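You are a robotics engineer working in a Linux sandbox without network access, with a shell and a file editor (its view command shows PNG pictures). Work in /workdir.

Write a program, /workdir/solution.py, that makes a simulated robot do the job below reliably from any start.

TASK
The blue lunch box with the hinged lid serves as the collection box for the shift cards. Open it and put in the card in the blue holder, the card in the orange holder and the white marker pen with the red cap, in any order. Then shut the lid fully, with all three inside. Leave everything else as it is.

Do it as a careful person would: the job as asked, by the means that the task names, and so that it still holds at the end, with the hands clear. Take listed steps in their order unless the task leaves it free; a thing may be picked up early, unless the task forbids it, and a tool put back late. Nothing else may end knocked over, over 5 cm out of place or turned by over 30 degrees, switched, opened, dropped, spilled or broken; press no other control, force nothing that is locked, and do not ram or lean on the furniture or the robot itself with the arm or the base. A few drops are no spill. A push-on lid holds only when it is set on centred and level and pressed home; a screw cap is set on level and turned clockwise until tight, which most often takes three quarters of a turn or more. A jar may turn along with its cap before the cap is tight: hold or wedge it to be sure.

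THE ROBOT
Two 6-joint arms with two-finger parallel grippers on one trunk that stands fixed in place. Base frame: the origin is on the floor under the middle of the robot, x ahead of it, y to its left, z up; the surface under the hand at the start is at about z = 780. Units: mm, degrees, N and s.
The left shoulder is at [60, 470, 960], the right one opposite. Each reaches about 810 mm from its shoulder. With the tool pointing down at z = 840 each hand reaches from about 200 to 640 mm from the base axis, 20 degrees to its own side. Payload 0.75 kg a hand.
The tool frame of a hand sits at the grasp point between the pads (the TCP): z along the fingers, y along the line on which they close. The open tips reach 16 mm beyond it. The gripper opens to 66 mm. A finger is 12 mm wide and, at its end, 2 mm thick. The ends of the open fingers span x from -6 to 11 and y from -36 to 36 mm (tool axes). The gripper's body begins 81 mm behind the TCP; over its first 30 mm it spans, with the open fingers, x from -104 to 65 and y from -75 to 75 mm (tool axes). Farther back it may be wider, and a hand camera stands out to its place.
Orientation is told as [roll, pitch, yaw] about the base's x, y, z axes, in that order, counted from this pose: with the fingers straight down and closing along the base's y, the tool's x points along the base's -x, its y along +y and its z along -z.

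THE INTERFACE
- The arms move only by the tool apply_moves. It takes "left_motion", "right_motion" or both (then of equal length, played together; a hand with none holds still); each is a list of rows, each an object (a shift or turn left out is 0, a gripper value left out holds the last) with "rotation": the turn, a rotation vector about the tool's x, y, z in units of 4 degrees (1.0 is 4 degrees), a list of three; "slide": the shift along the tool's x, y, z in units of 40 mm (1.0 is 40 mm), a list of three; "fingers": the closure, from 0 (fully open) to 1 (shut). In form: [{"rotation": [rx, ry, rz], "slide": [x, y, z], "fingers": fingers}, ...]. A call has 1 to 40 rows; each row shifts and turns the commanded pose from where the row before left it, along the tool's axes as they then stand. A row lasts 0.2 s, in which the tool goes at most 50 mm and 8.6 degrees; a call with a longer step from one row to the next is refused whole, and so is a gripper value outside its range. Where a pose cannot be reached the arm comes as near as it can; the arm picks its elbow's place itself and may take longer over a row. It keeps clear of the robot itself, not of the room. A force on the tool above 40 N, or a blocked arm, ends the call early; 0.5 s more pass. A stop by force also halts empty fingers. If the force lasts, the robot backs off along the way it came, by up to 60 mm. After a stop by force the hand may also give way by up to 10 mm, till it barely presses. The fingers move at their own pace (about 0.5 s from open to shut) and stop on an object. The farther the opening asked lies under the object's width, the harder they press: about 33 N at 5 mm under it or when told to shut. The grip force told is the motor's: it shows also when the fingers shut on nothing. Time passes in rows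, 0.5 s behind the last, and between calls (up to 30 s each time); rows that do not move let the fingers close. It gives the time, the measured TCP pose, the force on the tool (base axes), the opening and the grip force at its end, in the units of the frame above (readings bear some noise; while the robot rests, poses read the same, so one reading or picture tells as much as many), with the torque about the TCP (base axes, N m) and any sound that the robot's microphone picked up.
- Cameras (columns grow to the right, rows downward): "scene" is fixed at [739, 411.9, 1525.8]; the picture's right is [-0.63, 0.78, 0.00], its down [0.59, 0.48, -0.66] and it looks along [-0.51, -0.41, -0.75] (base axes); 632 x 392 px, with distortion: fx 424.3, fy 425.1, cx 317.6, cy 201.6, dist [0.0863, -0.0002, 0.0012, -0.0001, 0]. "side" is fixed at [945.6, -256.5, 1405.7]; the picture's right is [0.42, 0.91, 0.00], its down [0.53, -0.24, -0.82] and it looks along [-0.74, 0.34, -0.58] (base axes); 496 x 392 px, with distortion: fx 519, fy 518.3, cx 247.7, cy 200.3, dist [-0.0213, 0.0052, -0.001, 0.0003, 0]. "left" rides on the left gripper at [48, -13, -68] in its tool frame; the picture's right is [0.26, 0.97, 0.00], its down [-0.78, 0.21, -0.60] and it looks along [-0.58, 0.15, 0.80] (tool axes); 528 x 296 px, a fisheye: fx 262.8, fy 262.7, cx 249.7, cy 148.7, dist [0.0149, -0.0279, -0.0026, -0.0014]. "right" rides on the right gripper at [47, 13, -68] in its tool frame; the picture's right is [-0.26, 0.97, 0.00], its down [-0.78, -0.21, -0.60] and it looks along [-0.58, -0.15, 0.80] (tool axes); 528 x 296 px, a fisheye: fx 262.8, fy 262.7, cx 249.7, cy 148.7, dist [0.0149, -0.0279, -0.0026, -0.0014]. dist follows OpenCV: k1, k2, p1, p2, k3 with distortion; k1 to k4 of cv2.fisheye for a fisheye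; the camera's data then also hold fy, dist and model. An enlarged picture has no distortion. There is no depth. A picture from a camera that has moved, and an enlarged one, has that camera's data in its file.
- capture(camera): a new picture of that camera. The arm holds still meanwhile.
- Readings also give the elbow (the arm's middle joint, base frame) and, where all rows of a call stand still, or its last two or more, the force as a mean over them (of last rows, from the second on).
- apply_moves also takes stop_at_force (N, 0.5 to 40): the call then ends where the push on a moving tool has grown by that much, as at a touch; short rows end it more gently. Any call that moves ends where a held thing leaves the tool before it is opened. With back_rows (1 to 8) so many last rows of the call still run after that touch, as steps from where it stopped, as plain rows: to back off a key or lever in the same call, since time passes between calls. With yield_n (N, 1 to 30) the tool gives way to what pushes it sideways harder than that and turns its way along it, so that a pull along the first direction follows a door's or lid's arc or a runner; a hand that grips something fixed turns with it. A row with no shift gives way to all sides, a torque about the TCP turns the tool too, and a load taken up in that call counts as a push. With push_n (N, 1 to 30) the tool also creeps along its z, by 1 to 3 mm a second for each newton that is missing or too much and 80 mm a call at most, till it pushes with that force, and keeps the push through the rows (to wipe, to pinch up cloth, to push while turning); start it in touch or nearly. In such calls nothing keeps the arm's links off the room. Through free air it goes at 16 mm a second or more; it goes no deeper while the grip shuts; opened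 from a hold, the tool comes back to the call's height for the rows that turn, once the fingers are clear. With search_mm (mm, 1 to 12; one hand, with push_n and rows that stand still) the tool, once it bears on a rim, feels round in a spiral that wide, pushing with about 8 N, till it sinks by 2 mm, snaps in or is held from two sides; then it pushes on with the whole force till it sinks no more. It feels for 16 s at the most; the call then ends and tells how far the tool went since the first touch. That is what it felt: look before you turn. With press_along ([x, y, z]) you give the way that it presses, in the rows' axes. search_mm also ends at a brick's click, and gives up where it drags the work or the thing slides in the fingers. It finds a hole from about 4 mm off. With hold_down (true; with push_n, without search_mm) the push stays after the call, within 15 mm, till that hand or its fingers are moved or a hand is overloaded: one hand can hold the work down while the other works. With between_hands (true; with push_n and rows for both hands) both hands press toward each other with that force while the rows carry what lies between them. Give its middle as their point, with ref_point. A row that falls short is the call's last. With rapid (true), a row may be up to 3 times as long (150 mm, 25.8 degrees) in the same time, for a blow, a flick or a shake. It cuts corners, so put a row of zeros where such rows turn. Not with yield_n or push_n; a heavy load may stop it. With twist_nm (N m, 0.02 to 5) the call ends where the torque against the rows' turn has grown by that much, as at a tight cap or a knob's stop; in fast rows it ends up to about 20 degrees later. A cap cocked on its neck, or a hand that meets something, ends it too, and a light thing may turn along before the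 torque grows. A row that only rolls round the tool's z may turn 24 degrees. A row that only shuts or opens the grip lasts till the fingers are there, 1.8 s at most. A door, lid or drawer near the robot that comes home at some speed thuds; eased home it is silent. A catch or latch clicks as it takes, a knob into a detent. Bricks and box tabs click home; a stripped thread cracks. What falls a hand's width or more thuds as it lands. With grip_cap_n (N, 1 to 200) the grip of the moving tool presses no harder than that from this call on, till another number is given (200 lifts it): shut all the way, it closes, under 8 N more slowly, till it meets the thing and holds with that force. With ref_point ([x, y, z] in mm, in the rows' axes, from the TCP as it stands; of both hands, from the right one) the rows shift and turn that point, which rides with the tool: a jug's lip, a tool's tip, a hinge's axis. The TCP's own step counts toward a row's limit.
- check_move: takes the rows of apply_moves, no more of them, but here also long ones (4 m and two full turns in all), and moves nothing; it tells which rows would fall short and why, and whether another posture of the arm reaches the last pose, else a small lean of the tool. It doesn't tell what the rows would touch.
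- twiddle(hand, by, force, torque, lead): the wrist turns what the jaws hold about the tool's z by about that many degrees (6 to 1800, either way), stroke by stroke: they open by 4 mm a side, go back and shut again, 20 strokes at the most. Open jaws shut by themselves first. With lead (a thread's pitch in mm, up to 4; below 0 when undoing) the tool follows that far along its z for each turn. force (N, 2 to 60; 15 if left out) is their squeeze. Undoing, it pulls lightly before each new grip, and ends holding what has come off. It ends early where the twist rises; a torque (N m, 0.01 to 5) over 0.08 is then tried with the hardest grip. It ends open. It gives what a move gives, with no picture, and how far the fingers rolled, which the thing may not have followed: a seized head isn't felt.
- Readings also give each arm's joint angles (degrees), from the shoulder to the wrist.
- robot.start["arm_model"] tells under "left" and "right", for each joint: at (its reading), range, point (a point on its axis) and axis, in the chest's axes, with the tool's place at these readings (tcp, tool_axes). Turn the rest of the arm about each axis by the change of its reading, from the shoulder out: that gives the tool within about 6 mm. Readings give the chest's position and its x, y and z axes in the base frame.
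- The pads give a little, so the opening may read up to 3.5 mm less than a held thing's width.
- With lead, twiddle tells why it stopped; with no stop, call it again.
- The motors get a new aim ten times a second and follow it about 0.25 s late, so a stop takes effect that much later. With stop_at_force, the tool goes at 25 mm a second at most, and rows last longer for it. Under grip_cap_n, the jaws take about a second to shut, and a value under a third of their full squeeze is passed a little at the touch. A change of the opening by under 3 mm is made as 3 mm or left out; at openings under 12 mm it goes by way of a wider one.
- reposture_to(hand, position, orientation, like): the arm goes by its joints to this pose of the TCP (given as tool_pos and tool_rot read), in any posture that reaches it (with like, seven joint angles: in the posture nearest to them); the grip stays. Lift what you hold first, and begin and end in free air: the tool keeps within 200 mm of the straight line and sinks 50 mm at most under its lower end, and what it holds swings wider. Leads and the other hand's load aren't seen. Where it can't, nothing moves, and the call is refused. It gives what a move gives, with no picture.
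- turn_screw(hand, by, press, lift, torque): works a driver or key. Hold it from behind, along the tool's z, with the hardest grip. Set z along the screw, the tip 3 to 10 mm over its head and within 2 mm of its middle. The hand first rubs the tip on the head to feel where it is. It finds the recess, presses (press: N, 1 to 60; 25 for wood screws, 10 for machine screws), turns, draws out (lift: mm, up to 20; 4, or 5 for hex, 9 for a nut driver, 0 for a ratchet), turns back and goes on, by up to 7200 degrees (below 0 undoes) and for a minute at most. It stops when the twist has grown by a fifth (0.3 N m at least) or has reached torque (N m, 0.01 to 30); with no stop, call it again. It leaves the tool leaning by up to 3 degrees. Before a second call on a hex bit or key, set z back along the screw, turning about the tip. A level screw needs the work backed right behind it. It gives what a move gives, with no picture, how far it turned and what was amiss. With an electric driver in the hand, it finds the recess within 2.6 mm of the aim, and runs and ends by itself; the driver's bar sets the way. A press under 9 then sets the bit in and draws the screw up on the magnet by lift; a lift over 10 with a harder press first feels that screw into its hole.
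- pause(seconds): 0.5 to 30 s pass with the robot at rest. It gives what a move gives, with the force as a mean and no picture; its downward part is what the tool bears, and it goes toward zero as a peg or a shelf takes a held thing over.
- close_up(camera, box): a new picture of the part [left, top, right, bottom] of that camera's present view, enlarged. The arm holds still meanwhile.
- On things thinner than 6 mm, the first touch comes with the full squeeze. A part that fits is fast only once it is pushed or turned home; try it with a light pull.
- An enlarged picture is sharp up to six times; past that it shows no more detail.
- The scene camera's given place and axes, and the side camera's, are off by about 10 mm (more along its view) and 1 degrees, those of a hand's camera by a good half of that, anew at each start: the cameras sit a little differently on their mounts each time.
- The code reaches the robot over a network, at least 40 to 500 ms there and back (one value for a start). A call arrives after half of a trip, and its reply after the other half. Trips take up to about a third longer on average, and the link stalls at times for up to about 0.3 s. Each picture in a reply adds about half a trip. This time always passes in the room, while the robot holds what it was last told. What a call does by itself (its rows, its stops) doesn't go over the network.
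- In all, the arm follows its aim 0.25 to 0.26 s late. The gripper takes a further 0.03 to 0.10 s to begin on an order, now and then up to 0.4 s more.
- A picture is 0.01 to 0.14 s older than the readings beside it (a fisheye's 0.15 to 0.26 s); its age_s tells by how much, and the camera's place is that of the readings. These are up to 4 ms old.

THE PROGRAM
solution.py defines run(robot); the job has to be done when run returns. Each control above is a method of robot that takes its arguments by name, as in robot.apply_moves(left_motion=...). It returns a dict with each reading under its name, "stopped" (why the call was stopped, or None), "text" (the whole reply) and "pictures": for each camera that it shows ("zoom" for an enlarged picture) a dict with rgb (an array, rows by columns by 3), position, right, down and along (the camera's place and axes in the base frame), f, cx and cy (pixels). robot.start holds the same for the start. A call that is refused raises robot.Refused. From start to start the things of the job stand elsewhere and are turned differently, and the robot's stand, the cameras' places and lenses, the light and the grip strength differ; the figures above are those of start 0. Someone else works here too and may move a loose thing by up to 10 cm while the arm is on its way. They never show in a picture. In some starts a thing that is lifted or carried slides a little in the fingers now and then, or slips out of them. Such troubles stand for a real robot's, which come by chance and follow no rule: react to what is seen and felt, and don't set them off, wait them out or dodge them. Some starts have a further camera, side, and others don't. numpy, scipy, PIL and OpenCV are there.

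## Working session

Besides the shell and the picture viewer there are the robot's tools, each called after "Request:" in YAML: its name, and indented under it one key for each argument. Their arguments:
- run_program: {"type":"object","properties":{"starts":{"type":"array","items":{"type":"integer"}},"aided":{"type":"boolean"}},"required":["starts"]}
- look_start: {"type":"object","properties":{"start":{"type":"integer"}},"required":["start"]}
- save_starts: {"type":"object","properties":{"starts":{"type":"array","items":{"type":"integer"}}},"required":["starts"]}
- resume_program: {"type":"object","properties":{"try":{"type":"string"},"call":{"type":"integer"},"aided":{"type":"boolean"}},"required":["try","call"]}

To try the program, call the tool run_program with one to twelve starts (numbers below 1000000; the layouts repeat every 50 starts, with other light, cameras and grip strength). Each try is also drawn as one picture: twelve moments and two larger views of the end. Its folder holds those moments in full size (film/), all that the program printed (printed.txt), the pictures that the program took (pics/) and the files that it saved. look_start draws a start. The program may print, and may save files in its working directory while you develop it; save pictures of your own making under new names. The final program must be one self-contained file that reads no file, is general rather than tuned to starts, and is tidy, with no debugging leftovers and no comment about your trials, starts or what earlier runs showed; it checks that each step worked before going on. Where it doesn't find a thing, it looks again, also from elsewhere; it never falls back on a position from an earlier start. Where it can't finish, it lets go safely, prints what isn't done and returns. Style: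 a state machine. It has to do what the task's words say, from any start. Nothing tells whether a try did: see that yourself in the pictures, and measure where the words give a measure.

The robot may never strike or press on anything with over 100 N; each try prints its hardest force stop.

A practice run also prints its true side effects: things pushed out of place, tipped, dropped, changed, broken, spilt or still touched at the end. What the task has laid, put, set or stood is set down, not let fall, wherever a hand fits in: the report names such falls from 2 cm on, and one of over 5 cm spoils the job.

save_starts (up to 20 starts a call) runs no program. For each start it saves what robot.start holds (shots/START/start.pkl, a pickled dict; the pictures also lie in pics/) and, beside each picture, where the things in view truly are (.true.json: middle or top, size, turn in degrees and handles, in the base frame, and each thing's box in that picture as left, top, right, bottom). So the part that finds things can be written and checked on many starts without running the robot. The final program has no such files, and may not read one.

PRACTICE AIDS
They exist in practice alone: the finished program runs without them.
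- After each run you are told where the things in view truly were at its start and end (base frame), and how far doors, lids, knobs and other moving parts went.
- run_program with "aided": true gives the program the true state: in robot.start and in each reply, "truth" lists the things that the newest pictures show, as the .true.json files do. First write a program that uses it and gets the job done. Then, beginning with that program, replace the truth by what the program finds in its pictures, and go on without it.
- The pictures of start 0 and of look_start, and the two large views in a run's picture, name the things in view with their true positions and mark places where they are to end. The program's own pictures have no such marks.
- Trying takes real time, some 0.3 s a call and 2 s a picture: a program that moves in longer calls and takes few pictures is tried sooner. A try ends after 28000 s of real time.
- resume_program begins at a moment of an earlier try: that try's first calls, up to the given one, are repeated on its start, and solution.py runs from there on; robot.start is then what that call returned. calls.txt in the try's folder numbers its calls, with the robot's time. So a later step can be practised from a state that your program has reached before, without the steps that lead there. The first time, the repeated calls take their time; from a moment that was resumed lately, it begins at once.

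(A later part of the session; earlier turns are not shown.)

```bash
cd /workdir; cat src/p6_arm.py; cat dev/debug.py
```

```text
# ---------------------------------------------------------------- moving an arm

class Setback(Exception):
    """A step didn't work out."""


def joint_play(hand, joints):
    """How far a joint's command must lead it: a part for the arm's weight, and one for friction."""
    _, axes, elbow, wrist = forward(hand, joints)
    outward = unit((wrist - shoulder(hand)) * [1, 1, 0])
    ahead, aside = axes[:, 2] @ outward, axes[:, 2] @ np.cross(Z, outward) * SIDE[hand]
    at_elbow = (wrist - elbow) @ outward / 300 + ahead / 4
    at_shoulder = (elbow - shoulder(hand)) @ outward / 300 + at_elbow
    weight = np.array([0, -0.92 * at_shoulder, -0.28 * at_elbow, -0.6 * aside, -0.48 * ahead, 0])
    return weight, np.array([0.19, 0.37 + 0.52 * abs(at_shoulder), 0.57 * abs(at_elbow), 0.14, 0.26, 0.22])


def axes_of(reading):
    return Rotation.from_euler('xyz', reading, degrees=True).as_matrix() @ DOWN


class Arm:
    """One arm with its hand camera.

    The true tool is turned by `twist` (in tool axes) and stands `lift` higher than the motors tell;
    the camera measures both. `position` and `axes` are the true ones.
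    """

    def __init__(self, robot, hand):
        self.robot, self.hand = robot, hand
        self.twist, self.lift = np.eye(3), 0.0
        self.bias = np.zeros((2, 6))
        self.command = None
        self.load = None
        self.mount = None
        self.clicked = False
        self.read(robot.start)
        self.calibrate(robot.start['pictures'][hand])

    def read(self, reply):
        self.reply = reply
        self.told = np.array(reply[self.hand + '_tool_pos']), axes_of(reply[self.hand + '_tool_rot'])
        self.joints = inverse(self.hand, *self.told)
        self.width = reply[self.hand + '_width']
        self.clicked |= 'click' in (reply.get('text') or '')

    @property
    def position(self):
        return self.told[0] + self.lift * Z

    @property
    def axes(self):
        return self.told[1] @ self.twist

    def joints_for(self, positions, axes):
        return inverse(self.hand, positions - self.lift * Z, axes @ self.twist.T).clip(JOINT_LOW + 1, JOINT_HIGH - 0.5)

    def points(self):
        """Points of the fingers and of what they hold, in tool axes."""
        return np.vstack([finger_points(self.width), NO_POINTS if self.load is None else self.load])

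    def synchronise(self):
        """Tells the arm its present pose outright, so that the relative rows have a known start."""
        self.command = self.joints + joint_play(self.hand, self.joints)[0]
        position, axes = forward(self.hand, self.command)[:2]
        self.read(self.robot.reposture_to(
            hand=self.hand, position=position.tolist(), like=list(self.reply[self.hand + '_joint angles']),
            orientation=Rotation.from_matrix(axes @ DOWN).as_euler('xyz', degrees=True).tolist()))

    def send(self, rows):
        self.read(self.robot.apply_moves(**{self.hand + '_motion': rows}))
        if self.reply['stopped']:
            self.command = None
            raise Setback(f'the {self.hand} arm stopped: {self.reply["stopped"]}')

    def follow(self, path, touching=False):
        """Moves through a list of joint angles, one a row, allowing for sag and friction."""
        if self.command is None:
            self.synchronise()
        commands, before = [self.command], self.joints
        way = np.zeros(6)
        for joints in path:
            weight, friction = joint_play(self.hand, joints)
            moving = np.abs(joints - before) > 0.02
            way = np.where(moving, np.sign(joints - before), way)
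            low, high = weight + np.outer((-1, 1), friction) + self.bias
            command = joints + np.where(moving, np.where(way > 0, high, low), np.clip(commands[-1] - before, low, high))
            change = np.abs(command - commands[-1])
            commands += list(steps_to(commands[-1], command, max(change.sum() / 8.4, change[:3].sum() / 3.4)))
            before = joints
        positions, axes = forward(self.hand, np.array(commands + commands[-1:]))[:2]
        rows = [{'rotation': (to_rotvec(axes[row].T @ axes[row + 1]) / 4).tolist(),
                 'slide': ((positions[row + 1] - positions[row]) @ axes[row] / 40).tolist()} for row in range(len(axes) - 1)]
        for first in range(0, len(rows), 40):
            self.send(rows[first:first + 40])
        self.command = commands[-1]
        position, axes = forward(self.hand, path[-1])[:2]
        if norm(position - self.told[0]) > 20 + 8 * touching or norm(to_rotvec(axes.T @ self.told[1])) > 7 + 5 * touching:
            self.command = None
            raise Setback(f'the {self.hand} arm fell short')
        if not touching:
            self.bias = (self.bias + 0.5 * (path[-1] - self.joints) * [way < 0, way > 0]).clip(-0.6, 0.6)

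    def route(self, corners):
        """Moves from corner to corner by the joints."""
        path = [self.joints]
        for corner in corners[1:]:
            goal = self.joints_for(*forward(self.hand, corner)[:2])
            change = np.abs(goal - path[-1])
            path += list(steps_to(path[-1], goal, max(change.sum() / 7.5, change[:3].sum() / 3))) + [goal]
        self.follow(path[1:])

    def line(self, positions, axes=None, step=10.0, touching=False):
        """Moves in straight lines through one pose or several, at most `step` mm a row (one value, or one a pose)."""
        positions = np.reshape(positions, (-1, 3))
        turns = np.broadcast_to(self.axes if axes is None else axes, (len(positions), 3, 3))
        start, start_axes, path = self.position, self.axes, []
        for end, end_axes, length in zip(positions, turns, np.broadcast_to(step, len(positions))):
            change = to_rotvec(end_axes @ start_axes.T)
            shares = steps_to(0, 1, max(norm(end - start) / length, norm(change) / max(4, length / 4)))[:, None]
            path += list(self.joints_for(start + shares * (end - start), from_rotvec(shares * change) @ start_axes))
            start, start_axes = end, end_axes
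        self.follow(path, touching)

    def settle(self, position, axes):
        """Goes to a pose in free air and trims what error is left."""
        for _ in range(3):
            self.line(position, axes)
            if norm(self.position - position) < 1.6:
                break

    def touch_down(self, position, axes, press):
        """Goes down until the fingers bear on something near this position, then leaves only a light push."""
        for depth in (5, 10, 14):
            self.line(position - depth * Z, axes, step=5, touching=True)
            error = self.position[2] - position[2]
            if error + depth > 3.2:
                break
        if error > 11:
            raise Setback('the fingers came down on something')
        self.lift -= error
        self.line(position - press * Z, axes, touching=True)

    def grip(self, width):
        if abs(width - self.width) > 2:
            self.send([{'fingers': 1 - width / OPEN_WIDTH}])

    def calibrate(self, picture):
        """Measures the camera's place on the hand from a picture of the open fingers."""
        view = View(picture)
        view.move(self.told[1].T, self.told[0], -self.told[0])
        support = calibrate_mount(view)
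        if self.mount is None or support > self.mount.support:
            self.mount, view.support = view, support

    def masked(self, view):
        """A view in tool axes, with the fingers and what they hold hidden."""
        view.position, view.axes, view.seen = self.mount.position, self.mount.axes, np.ones_like(view.seen)
        view.hide(finger_parts(self.width) + ([] if self.load is None else [self.load]))
        view.pivot = np.zeros(3)
        return view

    def unobstructed(self):
        """What the camera can see, in tool axes, less a border."""
        view = self.masked(copy.copy(self.mount))
        view.seen = cv2.erode(view.seen, np.ones((15, 15)), borderValue=0)
        return view

    def look(self):
        self.read(self.robot.pause(seconds=0.5))
        picture = self.robot.capture(camera=self.hand)['pictures'][self.hand]
        if self.mount.support < 0.85 and self.width > OPEN_WIDTH - 1:
            self.calibrate(picture)
        view = self.masked(View(picture))
        view.move(self.axes, np.zeros(3), self.position)
        view.doubt, view.tool_axes = (2.5, 4.0), self.axes
        return view

    def correct(self, view, rotation, lift):
        """Takes over what a fit has shown about the hand's true pose, and corrects its view as well."""
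        self.twist = self.told[1].T @ rotation @ self.axes
        self.lift += lift
        view.move(rotation, view.pivot, lift * Z)


# ======== debug wrapper
import pickle, time, os
np.set_printoptions(precision=1, suppress=True, linewidth=200)
LOG = open('log.txt', 'w'); TR = {}; T0 = time.time(); NPIC = [0]
def log(*a):
    print(*a, file=LOG, flush=True)
def note_truth(r):
    cards = []
    for t in r.get('truth', []) or []:
        if 'lid' in t['name'] and 'pivot' in t:
            u = -np.cross(t['axis'], Z); c = np.array(t['pivot']) + 71 * u
            TR['box'] = np.array([c[0], c[1], np.degrees(np.arctan2(u[1], u[0]))]); TR['lid'] = t['now']
        if t['name'] == 'shift card holder': cards.append(np.array([*t['centre'][:2], t['yaw'], t['centre'][2] - TABLE]))
        if t['name'] == 'marker pen': TR['pen'] = np.array([*t['centre'][:2], t['yaw'], t['centre'][2] - TABLE])
        if 'plunger' in t['name']: TR['gauge'] = np.array([*t['centre'][:2], 0])
    if cards: TR['cards'] = cards
def terr(name, place):
    if name == 'box':
        if 'box' not in TR: return ''
        e = place - TR['box']; e[2] = wrap(e[2]); return e
    c = [TR['pen']] if name == 'pen' and 'pen' in TR else TR.get('cards', []) if name != 'pen' else []
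    if not c: return ''
    t = min(c, key=lambda t: norm(t[:2] - place[:2])); e = place - t[:3]; e[2] = wrap(e[2], 180); return e
class Spy:
    def __init__(s, r): s.r = r; s.start = r.start; s.Refused = r.Refused; note_truth(r.start); s.n = 0
    def __getattr__(s, k):
        def f(**a):
            r = getattr(s.r, k)(**a); note_truth(r); s.n += 1
            h = [l for l in (r.get('text') or '').split('\n') if 'heard' in l]
            if h: log('   call', s.n, h, 'lid', TR.get('lid'))
            if r.get('stopped'): log('   call', s.n, 'STOPPED', r['stopped'])
            return r
        return f
def wrapf(owner, name, after):
    old = getattr(owner, name) if not isinstance(owner, dict) else owner[name]
    def new(*a, **k):
        r = old(*a, **k); after(r, *a, **k); return r
    new.__name__ = name
    if isinstance(owner, dict): owner[name] = new
    else: setattr(owner, name, new)
SHN = {id(v): k for k, v in {**ITEMS, **{k + ' back': v for k, v in BACKS.items()}, 'blue card vivid': BACKS_IN_BOX['blue card'], 'shut': SHUT_BOX, 'open': OPEN_BOX}.items()}
def after_find(f, view, shape, centre, radius, yaws=None, *a, **k):
    n = SHN.get(id(shape), '?')
    if k: return
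    cam = 'H' if view.fisheye else 'F%d' % view.rgb.shape[1]
    log('     find', cam, n, radius, None if f is None else ('sc %.2f sup %.2f' % (f.score, f.support), f.place, 'err', terr('box' if n in ('shut', 'open') else n, f.place), 'x', f.x[3:]).__repr__().replace('array', '').replace("'", ''))
wrapf(globals(), 'find', after_find); wrapf(globals(), 'find_lunch_box', after_find)
wrapf(globals(), 'front_evidence', lambda r, f: log('     front %.2f' % r, f.place))
def after_search(r, view, shape, centre, radius, yaws=None, surround='table', cell=3):
    if surround != 'table': log('     inside %.2f' % r[0], r[1], terr(SHN.get(id(shape)), r[1]))
wrapf(globals(), 'search', after_search)
wrapf(globals(), 'find_gauge', lambda r, v: log('     gauge %.2f' % r[0], r[1], TR.get('gauge')))
wrapf(globals(), 'plan_look', lambda r, sc, arm, pts, pos, *a: log('     lookout', r.hand, '%.1f' % r.cost, r.position - pos))
wrapf(globals(), 'plan_lid', lambda r, sc, box, k: log('     plan_lid', k[0].__name__, r.hand, '%.1f' % r.cost, r.width) if box is sc.box else 0)
wrapf(globals(), 'rim_cover', lambda r, f: log('     rim cover', r, 'sup %.2f' % f.support))
wrapf(globals(), 'plan_retreat', lambda r, sc, p: log('     retreat', r - sc.box, 'point', in_place(sc.box, p)))
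DUMP = []
_look = Arm.look
def look2(arm):
    v = _look(arm); v.dump = dict(rgb=v.rgb, position=v.position.copy(), axes=v.axes.copy(), pivot=v.pivot.copy(), seen=v.seen.astype(bool), focal=v.focal, centre=v.centre, dist=v.distortion, hand=arm.hand, told=arm.told, twist=arm.twist, lift=arm.lift, truth=copy.deepcopy(TR), load=arm.load is not None, width=arm.width); arm.last = v.dump
    return v
Arm.look = look2
_sb = Job.sight_box
def sight_box2(j, arm, *a):
    prior = j.scene.box.copy(); f = _sb(j, arm, *a); DUMP.append(dict(arm.last, kind='open' if j.scene.lid_open else 'shut', prior=prior, place=None if f is None else f.place, twist2=arm.twist, lift2=arm.lift))
    log('    sight box', None if f is None else ('sup %.2f' % f.support, 'err', terr('box', f.place), 'dev', f.deviation).__repr__().replace('array', '').replace("'", ''), 'twist', to_rotvec(arm.twist), 'lift %.1f' % arm.lift); return f
Job.sight_box = sight_box2
def after_item(r, j, arm, name, *a):
    DUMP.append(dict(arm.last, kind=name, place=j.scene.loose[name], err=terr(name, j.scene.loose[name]), twist2=arm.twist, lift2=arm.lift))
    log('    sight', name, 'twist', to_rotvec(arm.twist), 'lift %.1f' % arm.lift)
wrapf(Job, 'sight_item', after_item)
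def after_moved(r, j):
    note = ''
    arm = next((a for a in j.arms.values() if a.load is not None), None)
    if arm is not None:
        name = j.plan.name
        c = arm.position + arm.axes @ arm.load.mean(0); ts = [TR['pen']] if name == 'pen' and 'pen' in TR else TR.get('cards', [])
        if ts:
            t = min(ts, key=lambda t: norm(t[:2] - c[:2])); note = ('true-believed', np.array([t[0], t[1], t[3] + TABLE]) - c, 'underside', t[3] - SIZE[name][2] / 2, 'pick lift %.1f box lift %.1f' % (getattr(j, 'pick_lift', np.nan), arm.lift), 'box off', terr('box', j.scene.box + j.error_at_box[2]))
    log('    GATE moved', r, *note)
wrapf(Job, 'box_has_moved', after_moved)
wrapf(Job, 'pick', lambda r, j: setattr(j, 'pick_lift', j.arms[j.plan.hand].lift))
wrapf(globals(), 'plan_transport', lambda r, sc, arm, p, a, c: log('     transport %.1f of %.1f' % (r[0], np.ravel(c)[r[1] if np.size(c) > 1 else 0]), 'len %.0f' % norm(np.diff(r[2], axis=0)).sum(), 'spin %.0f' % (16 * to_rotvec(r[3][1] @ r[3][0].T)[2])))
wrapf(Arm, 'touch_down', lambda r, arm, *a: log('    touched: lift %.1f' % arm.lift))
wrapf(Job, 'play', lambda r, j, st, pl, *a: log('    played', st.name, 'lid', TR.get('lid'), 'box', TR.get('box')))
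def after_line(r, arm, positions, axes=None, step=10, touching=False):
    if touching: log('     line', arm.hand, 'off', arm.position - np.reshape(positions, (-1, 3))[-1], 'F', arm.reply[arm.hand + '_wrist_force'], 'w', arm.width)
wrapf(Arm, 'line', after_line)
wrapf(Arm, 'grip', lambda r, arm, w: log('     grip', w, arm.width) if w == 0 else 0)
def state_wrap(name):
    old = getattr(Job, name)
    def new(j):
        p = j.plan
        extra = (p.name, p.hand, '%.1f' % p.cost, getattr(p, 'grip', ''), getattr(p, 'into_box', '')) if name in ('pick', 'drag', 'stow', 'set_down') else ()
        log('[%d %.0fs]' % (j.robot.n, time.time() - T0), name, *extra)
        try: r = old(j)
        except Exception as e:
            log('   EXC', repr(e)); raise
        if name in ('survey', 'find_box'):
            sc = j.scene; log('    =', 'open' if sc.lid_open else 'shut', TR.get('lid'), 'box', sc.box, terr('box', sc.box), 'home', j.home, 'front %.2f' % j.front, {n[:1]: p.round().tolist() for n, p in sc.loose.items()}, list(sc.stowed))
        if name == 'choose' and j.berth is not None and norm(j.berth - j.scene.box) > 5: log('    berth', j.berth - j.scene.box)
        return r
    new.__name__ = name; setattr(Job, name, new)
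for n in 'find_box survey search choose drag open_lid aim pick set_down stow shut_lid press_lid clear_rim make_room recover finish'.split(): state_wrap(n)
def run(robot):
    j = Job(Spy(robot)); j.run(); pickle.dump(DUMP, open('dump.pkl', 'wb')); print({k: v for k, v in j.counts.items() if k not in ('survey', 'choose', 'find_box', 'finish')}, dict(j.misses), '%.0fs' % (time.time() - T0))
```

```bash
cd /workdir; sed -n 1,330p src/p7_job.py
```

```text
# ---------------------------------------------------------------- the job

SCAN = cuboid((330, 560), (220, 0, -220), (0,))
LIMITS = {'find_box': 3, 'search': 12, 'aim': 16, 'pick': 16, 'stow': 16, 'drag': 12,
          'open_lid': 7, 'shut_lid': 7, 'make_room': 8, 'recover': 14}


def shift_between(old, new):
    return (new - old) * [1, 1, 0]


def nearest_turn(place, reference, period):
    """The same place of a symmetric thing, with the yaw that is nearest to a reference's."""
    return np.array([place[0], place[1], reference[2] + wrap(place[2] - reference[2], period)])


def align(view, fit, place):
    """Moves a view so that the thing fitted in it comes to stand at a given place."""
    view.move(fit.tilt, view.pivot, fit.lift * Z)
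    view.move(turn(2, wrap(place[2] - fit.place[2], 180)), fit.place * [1, 1, 0], shift_between(fit.place, place))


def mean_place(fits, reference, period):
    places = [nearest_turn(fit.place, reference, period) for fit in fits]
    return np.average(places, axis=0, weights=[fit.support ** 2 + 0.01 for fit in fits])


class Job:
    """The state machine: each state is a method that does one step and returns the next state.

    find_box -> survey -> choose -> drag | open_lid | aim | pick | shut_lid | press_lid | finish
    aim -> pick -> stow, or pick -> set_down
    Every step leads back to survey, which checks what it did; a thing that it misses leads to search.
    Every setback leads to recover. clear_rim and make_room free a thing that has fallen at the box.
    """

    def __init__(self, robot):
        self.robot, self.scene = robot, Scene()
        self.arms = {hand: Arm(robot, hand) for hand in HANDS}
        self.cameras = {}
        self.overview = None
        self.home = self.berth = self.plan = self.error_at_box = self.wedged = None
        self.front, self.carry_tries, self.presses = 0.0, 0, 0
        self.box_touched, self.latched = False, True
        self.ruled_out = {name: [] for name in ITEMS}
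        self.lost, self.fell_at_box = {}, []
        self.counts, self.misses, self.relays = Counter(), Counter(), Counter()
        self.setbacks = Setback, robot.Refused, ValueError, cv2.error

    def run(self):
        state = self.find_box
        while state is not None:
            name = state.__name__
            self.counts[name] += 1
            if self.counts[name] > LIMITS.get(name, np.inf):
                print(f'Giving up: too many tries at {name}.')
                state = self.finish
                continue
            try:
                state = state()
            except self.setbacks as setback:
                print(f'Setback in {name}: {setback}')
                state = self.recover

    # ------------------------------------------------------------ moving and looking

    def go(self, arm, position, axes):
        arm.route(plan_route(self.scene, arm, position, axes))

    def park(self, but=None):
        for hand, arm in self.arms.items():
            if hand != but and norm(arm.position - PARK[hand]) > 25:
                if self.scene.box is None:
                    arm.line(PARK[hand], DOWN, step=25)
                else:
                    self.go(arm, PARK[hand], DOWN)
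                arm.grip(OPEN_WIDTH)

    def take_arm(self, hand):
        self.park(but=hand)
        return self.arms[hand]

    def capture(self, camera):
        return View(self.robot.capture(camera=camera)['pictures'][camera])

    def aligned_views(self):
        """New pictures from the fixed cameras, with the cameras' corrected places."""
        views = [self.capture(camera) for camera in self.cameras]
        for view, known in zip(views, self.cameras.values()):
            view.position, view.axes, view.doubt = known.position, known.axes, (0.05, 0.5)
        return views

    def look_from(self, lookout):
        if lookout.cost >= HOPELESS:
            raise Setback('there is no place from which to look')
        arm = self.take_arm(lookout.hand)
        self.go(arm, lookout.position, lookout.axes)
        return arm.look()

    def lookout_over(self, points):
        """Where one of the hand cameras can see these points from high up."""
        turns = [turn(2, yaw) @ turn(1, tilt) @ DOWN for tilt in (0, -25, 25) for yaw in (0, -45, 45, -90, 90, -135, 135)]
        above = points.mean(0) * [1, 1, 0] + [-50, 0, TABLE]
        return cheapest(plan_look(self.scene, arm, points, above, turns, (180, 220), 0.9) for arm in self.arms.values())

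    def find_item(self, view, name, centre, radius, yaws=None):
        """A thing's Fit, or None; a card that has left the fingers may also lie face down."""
        fits = [find(view, ITEMS[name], centre, radius, yaws)]
        if name in self.lost and name in BACKS and radius < BENCH_RADIUS:
            back = find(view, BACKS[name], centre, radius, yaws)
            fits.append(back if back is not None and back.score * back.support > 0.35 else None)
        return best_fit(fits)

    def sight_item(self, arm, name, position, axes, heights):
        """Measures a loose thing, and the hand's own error, from near a work pose; returns the view."""
        scene, place = self.scene, self.scene.loose[name]
        view = self.look_from(plan_look(scene, arm, item_points(name, place)[0], position, axes, heights, 0.95))
        view.hide(scene.box_shape().parts(scene.box))
        fit = self.find_item(view, name, place, 35, place[2] + np.arange(-18, 19, 6))
        if fit is None or fit.support < 0.3:
            self.ruled_out[name].append(scene.loose.pop(name))
            raise Setback(f'the {name} is not where it was')
        arm.correct(view, fit.tilt, fit.lift)
        scene.loose[name] = fit.place
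        return view

    def sight_box(self, arm, position, axes, heights):
        """Measures the box, and the hand's own error, from near a work pose; returns a Fit, or None if it is poor."""
        scene = self.scene
        turns = [axes] + [axes @ turn(axis, angle) for axis in (0, 1) for angle in (-20, 20)]
        rim = on_table(scene.box, rounded_ring(76, 112, 30, BOX_RIM))
        view = self.look_from(plan_look(scene, arm, rim, position, turns, heights, 0.8))
        fit = Fit(view, scene.box_shape(), scene.box, slack=26, doubt=(12, 12, 5))
        if fit.support < 0.45 or norm(shift_between(scene.box, fit.place)) > 30 or abs(fit.place[2] - scene.box[2]) > 9:
            return None
        self.adopt(arm, view, fit)
        return fit

    def adopt(self, arm, view, fit):
        """Corrects a hand by its Fit of the box, whose yaw the fixed cameras know better."""
        yaw = turn(2, wrap(self.scene.box[2] - fit.place[2], 180))
        arm.correct(view, yaw @ fit.tilt, fit.lift)
        fit.place = (view.pivot + yaw @ (fit.place * [1, 1, 0] - view.pivot)) * [1, 1, 0] + self.scene.box * Z

    def play(self, stroke, place, bearing=0.0):
        """Plays a stroke on its thing, which stands at this place; with a bearing, it first feels for its top."""
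        arm = self.arms[stroke.hand]
        positions = on_table(place, in_place(stroke.place, stroke.positions))
        axes = turn(2, place[2] - stroke.place[2]) @ stroke.axes
        arm.grip(stroke.width)
        self.go(arm, positions[0], axes[0])
        if stroke.name == 'box' and self.box_has_moved():
            raise Setback('the box has been moved')
        arm.settle(positions[1], axes[1])
        self.box_touched |= stroke.name == 'box'
        arm.clicked = False
        if bearing:
            arm.touch_down(positions[2] + bearing * Z, axes[2], bearing)
        arm.line(positions[2:-1], axes[2:-1], step=5, touching=True)
        arm.line(positions[-1], axes[-1], step=6, touching=True)

    def approach(self, stroke):
        """Sights the box from near the start of a stroke on it."""
        if stroke.cost >= HOPELESS:
            raise Setback('the box is out of reach')
        fit = self.sight_box(self.arms[stroke.hand], stroke.positions[1], stroke.axes[1], (40, 70, 100, 130))
        if fit is None:
            raise Setback('the box is not where it was')
        return fit

    # ------------------------------------------------------------ states that look

    def find_box(self):
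        """Finds the box and its front, and aligns the fixed cameras by it."""
        scene, anywhere = self.scene, (BENCH, 400, np.arange(0, 180, 15), 0.55)
        self.park()
        views = {camera: self.capture(camera) for camera in self.robot.start['pictures'] if camera not in HANDS}
        fits = {camera: fit for camera, view in views.items() if (fit := find_lunch_box(view, SHUT_BOX, *anywhere))}
        if not fits:
            views = {hand: arm.look() for hand, arm in self.arms.items()}
            fits = {hand: fit for hand, view in views.items() if (fit := find_lunch_box(view, SHUT_BOX, *anywhere))}
        if not fits:
            raise Setback('no camera shows the box')
        best = best_fit(fits.values()).place
        fits = {camera: fit for camera, fit in fits.items() if (np.abs(nearest_turn(fit.place, best, 180) - best) < (70, 70, 7)).all()}
        scene.box = mean_place(fits.values(), best, 180)
        self.front = sum(self.front_by_zoom(camera, fit) for camera, fit in fits.items() if camera not in HANDS)
        for camera, fit in fits.items():
            align(views[camera], fit, scene.box)
            views[camera].hide(SHUT_BOX.parts(scene.box))
        self.cameras = {camera: views[camera] for camera in fits if camera not in HANDS}
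        scene.gauge = find_gauge([views[camera] for camera in fits])[1]

        lookout = self.lookout_over(on_table(scene.box, rounded_ring(95, 130, 30, BOX_RIM)))
        self.overview = self.look_from(lookout)
        fit = find_lunch_box(self.overview, SHUT_BOX, scene.box, 60, scene.box[2:], 0.5)
        if fit is None:
            raise Setback('the hand camera does not show the box')
        self.front += front_evidence(fit)
        self.adopt(self.arms[lookout.hand], self.overview, fit)
        shift = shift_between(scene.box, fit.place)
        for view in self.cameras.values():
            view.move(np.eye(3), view.pivot, shift)
        scene.box, scene.gauge = scene.box + shift, scene.gauge + shift
        self.home = scene.box
        self.weigh_front(0)
        return self.survey

    def front_by_zoom(self, camera, fit):
        pixels = fit.view.project(fit.as_seen(fit.x, cuboid((-95, 95), (-130, 130), (0, BOX_TOP))))
        window = np.clip([np.nanmin(pixels, 0), np.nanmax(pixels, 0)], 0, fit.view.rgb.shape[1::-1])
        view = View(self.robot.close_up(camera=camera, box=window.astype(int).ravel().tolist())['pictures']['zoom'])
        return front_evidence(Fit(view, SHUT_BOX, nearest_turn(fit.place, self.scene.box, 180)))

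    def weigh_front(self, evidence):
        """Adds evidence on which side the lip is; turns the box's frame round, and tells so, if it is the other."""
        self.front += evidence
        wrong = self.front < 0
        if wrong:
            self.front, self.scene.box, self.berth = -self.front, self.scene.box + 180 * Z, None
        return wrong

    def survey(self):
        """With the hands out of the way, sees how the box, its lid and the loose things stand."""
        scene = self.scene
        self.park()
        views = self.aligned_views()
        if not self.track_box(views):
            views = [self.look_from(self.lookout_over(footprint('box', scene.box)[::7]))]
            if not self.track_box(views):
                raise Setback('no camera shows the box')
        if scene.lid_open and self.fell_at_box:
            return self.clear_rim
        for name in ITEMS:
            if name not in scene.stowed and not self.track_item(name, views) and name not in scene.loose:
                self.note_inside(name, views)
        scene.map_bench(views + [self.overview])
        if self.wedged is not None:
            return self.make_room
        return self.choose if set(self.wanted()) <= set(scene.loose) else self.search

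    def wanted(self):
        """The things that are still to go in, but for those that every search has missed."""
        return [name for name in ITEMS if name not in self.scene.stowed and self.misses[name] < (4 if name in self.lost else 2)]

    def box_fits(self, views, shape, support=0.0):
        """The box as these views show it, within reach of its last place."""
        box = self.scene.box
        return [fit for view in views if (fit := find_lunch_box(view, shape, box, 260, box[2] + np.arange(-45, 46, 15), support))]

    def track_box(self, views):
        """Notes where the box stands and whether its lid is open; tells whether the views show that."""
        scene = self.scene
        shut, opened = self.box_fits(views, SHUT_BOX), self.box_fits(views, OPEN_BOX)
        is_open = sum(fit.score * fit.support for fit in opened) > sum(fit.score * fit.support for fit in shut)
        fits = opened if is_open else shut
        support = max((fit.support for fit in fits), default=0)
        if support < 0.4:
            return False
        scene.lid_open = is_open
        self.note_box(mean_place([fit for fit in fits if fit.support > 0.7 * support], scene.box, 360 if is_open else 180))
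        self.latched &= not is_open
        return True

    def box_has_moved(self):
        """Whether the fixed cameras, past the hand, show the box at another place; if so, that place is noted."""
        scene, views = self.scene, self.aligned_views()
        fits = (Fit(view, scene.box_shape(), scene.box, slack=8, doubt=(8, 8, 3)) for view in views)
        if any(fit.support > 0.5 and norm(fit.x[:2]) < 12 for fit in fits):
            return False
        fit = best_fit(self.box_fits(views, scene.box_shape(), 0.42 if scene.lid_open else 0.6))
        return fit is not None and self.note_box(nearest_turn(fit.place, scene.box, 360))

    def note_box(self, place):
        """Takes over the box's place and tells whether it is a new one."""
        shift = shift_between(self.scene.box, place)
        moved = norm(shift) > 15
        if moved:
            self.berth = None
            if not self.box_touched:
                self.home = self.home + shift
        self.scene.box, self.box_touched = place, False
        return moved

    def whereabouts(self, name):
        """The circle in which to look for a thing: round its last place, round where it fell, or the whole bench."""
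        if name in self.scene.loose:
            return self.scene.loose[name], 130
        if name in self.lost and self.misses[name] < 2:
            return self.lost[name], 180
        return BENCH, BENCH_RADIUS

    def track_item(self, name, views):
        """Notes where these views show a loose thing; tells whether they do."""
        scene, fits = self.scene, []
        for view in map(copy.copy, views):
            view.seen = view.seen.copy()
            view.hide(scene.box_shape().parts(scene.box))
            for other, place in scene.loose.items():
                if other != name:
                    view.hide(ITEMS[other].parts(place))
            fit = self.find_item(view, name, *self.whereabouts(name))
            if fit is not None and sum(norm(shift_between(place, fit.place)) < 25 for place in self.ruled_out[name]) < 2:
                fits.append(fit)
        if fits:
            scene.loose[name] = best_fit(fits).place
        return bool(fits)

    def search(self):
        """Looks with a hand camera for a thing that the fixed cameras don't show."""
        scene = self.scene
        name = next(name for name in self.wanted() if name not in scene.loose)
        centre, radius = self.whereabouts(name)
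        centres = SCAN if radius == BENCH_RADIUS else [centre * [1, 1, 0]]
        areas = [on_table(centre, rounded_ring(110, 130, 60, 0)) for centre in centres]
        if scene.lid_open:
            areas.insert(0, on_table(scene.box, cuboid((-45, 0, 45), (-80, -40, 0, 40, 80), (BOX_FLOOR,))))
        for area in areas:
            lookout = self.lookout_over(area)
            if lookout.cost < HOPELESS:
                views = [self.look_from(lookout)]
                if self.track_item(name, views) or self.note_inside(name, views):
                    return self.survey
        self.ruled_out[name].clear()
        self.misses[name] += 1
        if self.misses[name] == 1 and name in self.lost and self.at_box(self.lost[name]):
            self.wedged = self.lost[name]
        return self.survey
```

```bash
cd /workdir; sed -n 330,620p src/p7_job.py
```

```text
        return self.survey

    def at_box(self, point):
        return within(self.scene.box, HALF['box'] + 60, point)

    def note_inside(self, name, views):
        """Whether a view shows a thing in the open box; if so, it counts as stowed."""
        scene, shapes = self.scene, [(ITEMS[name], 0.43)]
        if name in self.lost and name in BACKS:
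            shapes.append((BACKS_IN_BOX[name], 0.7))
        for view in map(copy.copy, views if scene.lid_open else []):
            view.move(np.eye(3), view.pivot, -(BOX_FLOOR + 3) * Z)
            for shape, least in shapes:
                score, place = search(view, shape, scene.box, 85, surround='anything')
                if score > least and within(scene.box, HALF['box'] - 15, on_table(place, np.zeros(3))):
                    scene.stowed[name] = in_place(scene.box, on_table(place, np.zeros(3)))
                    return True
        return False

    # ------------------------------------------------------------ the state that decides

    def choose(self):
        scene = self.scene
        if not self.wanted():
            if scene.lid_open:
                return self.shut_lid
            if not self.latched and self.presses < 2:
                return self.press_lid
            if not self.latched and self.counts['shut_lid'] < 4:
                self.fell_at_box = list(self.lost)
                return self.open_lid
            if norm(shift_between(scene.box, self.home)) > 28:
                return self.slide_box(self.home)
            return self.finish
        if scene.lid_open:
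            self.berth = scene.box
        elif self.berth is None:
            self.berth = plan_berth(scene)
        plans = [self.plan_item(scene, name) for name in self.wanted()]
        if scene.lid_open:
            self.plan = next((plan for plan in plans if plan.cost < FEASIBLE), cheapest(plans))
            if self.plan.cost > FEASIBLE and (state := self.work_round(self.plan)):
                return state
        else:
            moves = [plan for plan in plans if plan.cost < HOPELESS and (isinstance(plan, Stroke) or not plan.into_box)]
            if not moves:
                return self.slide_box(self.berth) if norm(shift_between(scene.box, self.berth)) > 18 else self.open_lid
            self.plan = cheapest(moves)
        if isinstance(self.plan, Stroke):
            return self.drag
        return self.aim if self.plan.into_box else self.pick

    def work_round(self, plan):
        """The next state, if there is a better course than a plan that is tight with the lid open."""
        scene, name = self.scene, plan.name
        shut = copy.copy(scene)
        shut.lid_open = False
        if self.counts['shut_lid'] < 2 and self.plan_item(shut, name).cost < min(plan.cost - 2, 2 * FEASIBLE):
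            return self.shut_lid
        if plan.cost > 2 * FEASIBLE and self.at_box(scene.loose[name]) and self.counts['make_room'] < 5:
            self.wedged = scene.loose[name]
            return self.make_room
        if plan.cost >= HOPELESS:
            print(f'What looks like the {name} is out of reach.')
            self.ruled_out[name] += 2 * [scene.loose.pop(name)]
            return self.search
        return None

    def plan_item(self, scene, name):
        """Straight into the box if that is easy; else by way of a better spot."""
        loading = scene.loading(self.berth)
        plan = plan_fetch(loading, name)
        if plan.cost > (EASY if self.relays[name] < 3 else 2 * FEASIBLE):
            relay = plan_relay(scene, loading, name)
            if relay.cost + 0.7 < plan.cost:
                plan = relay
            if plan.cost > 2 and HANDLING[name] is CARD:
                drag = plan_card_drag(scene, loading, name)
                if drag.cost + 0.7 < plan.cost:
                    plan = drag
        return plan

    def slide_box(self, place):
        spots = cuboid((0,), (0,), (BOX_TOP,))
        self.plan = plan_fingertips(self.scene, 'box', spots, shift_between(self.scene.box, place), DRAG_DEPTH, 0)
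        return self.drag

    # ------------------------------------------------------------ states that act

    def drag(self):
        """Slides a card or the shut box under the fingertips."""
        stroke = self.plan
        if stroke.name == 'box':
            self.play(stroke, self.approach(stroke).place, DRAG_DEPTH)
        else:
            self.sight_item(self.arms[stroke.hand], stroke.name, stroke.positions[1], stroke.axes[1], (40, 70))
            self.play(stroke, self.scene.loose[stroke.name], DRAG_DEPTH)
        self.relays[stroke.name] += 1
        return self.survey

    def open_lid(self):
        stroke = plan_lid(self.scene, self.scene.box, (Opening, Hooking))
        fit = self.approach(stroke)
        if self.weigh_front(front_evidence(fit)):
            return self.survey
        self.play(stroke, fit.place)
        self.berth = None
        return self.survey

    def aim(self):
        """Measures the open box from where the hand will come, while the hand is still empty."""
        arm = self.arms[self.plan.hand]
        position, axes = grip_pose(self.plan.name, self.plan.spot, BOX_FLOOR, self.plan.grip)
        fit = self.sight_box(arm, position, axes, (80, 110, 140))
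        if fit is None and self.box_has_moved():
            return self.survey
        self.error_at_box = arm.twist, arm.lift, 0 if fit is None else fit.place - self.scene.box
        return self.pick

    def pick(self):
        """Measures a thing from close by, twice, and takes it up."""
        scene, name = self.scene, self.plan.name
        arm, handling = self.arms[self.plan.hand], HANDLING[name]
        for heights in ((90, 120), (45, 60)):
            position, axes = grip_pose(name, self.plan.place, 0, self.plan.grip)
            view = self.sight_item(arm, name, position, axes, heights)
            loading = scene.loading(self.berth)
            if self.plan.into_box:
                plan = plan_fetch(loading, name, [arm.hand], view)
            else:
                plan = plan_relay(scene, loading, name, [arm.hand], view)
            if plan.cost >= HOPELESS:
                raise Setback(f'the {name} is out of reach')
            self.plan = plan
        position, axes = grip_pose(name, self.plan.place, 0, self.plan.grip)
        arm.grip(handling.opening)
        arm.line(position + 40 * Z, axes)
        arm.settle(position + (SIZE[name][2] + 10) * Z, axes)
        early = abs(axes[2, 1]) * (handling.opening - SIZE[name][1]) / 2
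        arm.touch_down(position + early * Z, axes, early + handling.press)
        arm.load, self.carry_tries = (item_points(name, scene.loose.pop(name))[0] - position) @ axes, 0
        arm.grip(0)
        self.check_grip(arm)
        arm.line(position + CARRY_HEIGHT * Z, axes, step=8, touching=True)
        self.check_grip(arm)
        return self.stow if self.plan.into_box else self.set_down

    def holds(self, arm):
        return arm.load is not None and abs(arm.width - SIZE[self.plan.name][1] + 1) < 5

    def check_grip(self, arm):
        if not self.holds(arm):
            raise Setback(f'the {self.plan.name} is not in the fingers')

    def carry(self, arm, positions, axes, costs=0):
        """Carries the held thing, low and level if possible, to the best of these poses; returns its number."""
        cost, goal, track, turns = plan_transport(self.scene, arm, positions, axes, costs)
        if cost < np.min(costs) + FEASIBLE:
            arm.line(track[::2], turns[::2], step=28)
        else:
            goal = np.argmin(costs)
            self.go(arm, positions[goal], axes[goal])
        self.check_grip(arm)
        return goal

    def lay(self, arm, place, level):
        """Brings the held thing over a place, lowers it onto what lies at that level, lets go and rises again."""
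        name = self.plan.name
        position, axes = grip_pose(name, place, level, self.plan.grip)
        above = position * [1, 1, 0] + arm.position * Z
        arm.line([above, above, position + 2 * Z], axes, step=(22, 22, 7), touching=True)
        self.check_grip(arm)
        if arm.position[2] > position[2] + 15:
            raise Setback(f'the {name} came down on something')
        arm.grip(min(HANDLING[name].opening, SIZE[name][1] + 14))
        arm.load = None
        arm.line(position + 70 * Z, axes, touching=True)
        arm.grip(OPEN_WIDTH)

    def set_down(self):
        name, arm = self.plan.name, self.arms[self.plan.hand]
        positions, axes = grip_poses(name, self.plan.spot, self.plan.grip, CARRY_HEIGHT)
        self.carry(arm, positions[0], axes[0])
        self.lay(arm, self.plan.spot, 0)
        self.scene.loose[name] = self.plan.spot
        self.relays[name] += 1
        return self.survey

    def stow(self):
        """Takes the held thing to the box, close over the rim and down to the floor, and looks whether it is there."""
        scene, name, arm = self.scene, self.plan.name, self.arms[self.plan.hand]
        arm.twist, arm.lift, offset = self.error_at_box
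        costs, gates, axes, places, levels = plan_crossings(scene.loading(scene.box + offset), arm, name, self.plan.grip)
        best = self.carry(arm, gates - (CROSSING_HEIGHT - CARRY_HEIGHT) * Z, axes, costs)
        arm.settle(gates[best], axes[best])
        if self.box_has_moved():
            return self.stow
        self.box_touched = True
        self.lay(arm, places[best], levels[best])
        points = item_points(name, places[best], levels[best])[0]
        self.note_inside(name, [self.look_from(plan_look(scene, arm, points, arm.position, axes[best], (5, 30), 1))])
        return self.survey

    def shut_lid(self):
        """Lets the lid down; the click of its catch tells that it is shut."""
        stroke = plan_lid(self.scene, self.scene.box, (Shutting,))
        self.play(stroke, self.approach(stroke).place)
        self.latched, self.presses, self.berth = self.arms[stroke.hand].clicked, 0, None
        return self.survey

    def press_lid(self):
        """Presses the lid home near its lip."""
        spots = cuboid((48, 25), (0, -45, 45), (BOX_TOP,))
        self.presses += 1
        stroke = plan_fingertips(self.scene, 'box', spots, np.zeros(3), 10 + 3 * self.presses, norm(spots - spots[0]) / 100)
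        self.play(stroke, self.approach(stroke).place)
        self.latched = self.arms[stroke.hand].clicked
        return self.survey

    def clear_rim(self):
        """Looks whether a thing that fell lies across the rim and, if so, rakes it into the box."""
        scene, name = self.scene, self.fell_at_box.pop()
        rim = on_table(scene.box, rim_points(0))
        view = self.look_from(self.lookout_over(rim[np.argsort(norm(rim - self.lost[name]))[:70]]))
        spot = rim_cover(Fit(view, OPEN_BOX, scene.box, slack=26, doubt=(12, 12, 5)))
        if spot is not None and self.counts['clear_rim'] < 8:
            self.fell_at_box.append(name)
            inward, (start, depth, length) = -unit(spot * [1, 0.5, 0]), HANDLING[name].rake
            stroke = plan_fingertips(scene, 'box', spot + start * inward, length * turn(2, scene.box[2]) @ inward, depth, 0)
            self.play(stroke, self.approach(stroke).place)
        return self.survey

    def make_room(self):
        """Shuts the box and slides it away from a thing that lies or leans against its wall."""
        if self.scene.lid_open:
            return self.shut_lid
        point, self.wedged = self.wedged, None
        return self.slide_box(plan_retreat(self.scene, point))

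    # ------------------------------------------------------------ states that end a step or the job

    def back_off(self, arm):
        """Draws a hand back from whatever it may touch, and notes where its load fell if that is gone."""
        arm.read(self.robot.pause(seconds=0.5))
        if self.holds(arm):
            arm.grip(0)
        if arm.load is not None and not self.holds(arm):
            name = self.plan.name
            self.lost[name], self.misses[name] = arm.position + arm.axes @ arm.load.mean(0), 0
            if self.scene.lid_open and self.at_box(self.lost[name]):
                self.fell_at_box.append(name)
            arm.load = None
            arm.grip(min(arm.width + 16, OPEN_WIDTH))
        rise = TABLE + (110 if arm.load is None else 75) - arm.position[2]
        if rise > 0:
            arm.line(arm.position + rise * unit(Z - arm.axes[:, 2]), touching=True)

    def recover(self):
        """Frees the hands and goes on with what one still holds; at the third try, that is put back."""
        for arm in self.arms.values():
            self.back_off(arm)
            if arm.load is not None:
                self.carry_tries += 1
                if self.carry_tries > 2:
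                    self.plan = self.plan._replace(spot=self.plan.place, into_box=False)
                return self.stow if self.plan.into_box else self.set_down
        return self.find_box if self.home is None else self.survey

    def finish(self):
        """Lays down what a hand still holds, clears the hands and tells what isn't done."""
        try:
            for arm in self.arms.values():
                self.back_off(arm)
                if arm.load is not None:
                    self.plan = self.plan._replace(spot=self.plan.place)
                    self.set_down()
            self.park()
        except self.setbacks as setback:
            print(f'The hands could not be parked: {setback}')
        undone = [f'the {name} is not in the box' for name in ITEMS if name not in self.scene.stowed]
        if not self.latched:
            undone.append('the lid is not shut')
        print('Not done: ' + '; '.join(undone) + '.' if undone else 'Done: both cards and the pen are in the shut box.')


def run(robot):
    Job(robot).run()
```

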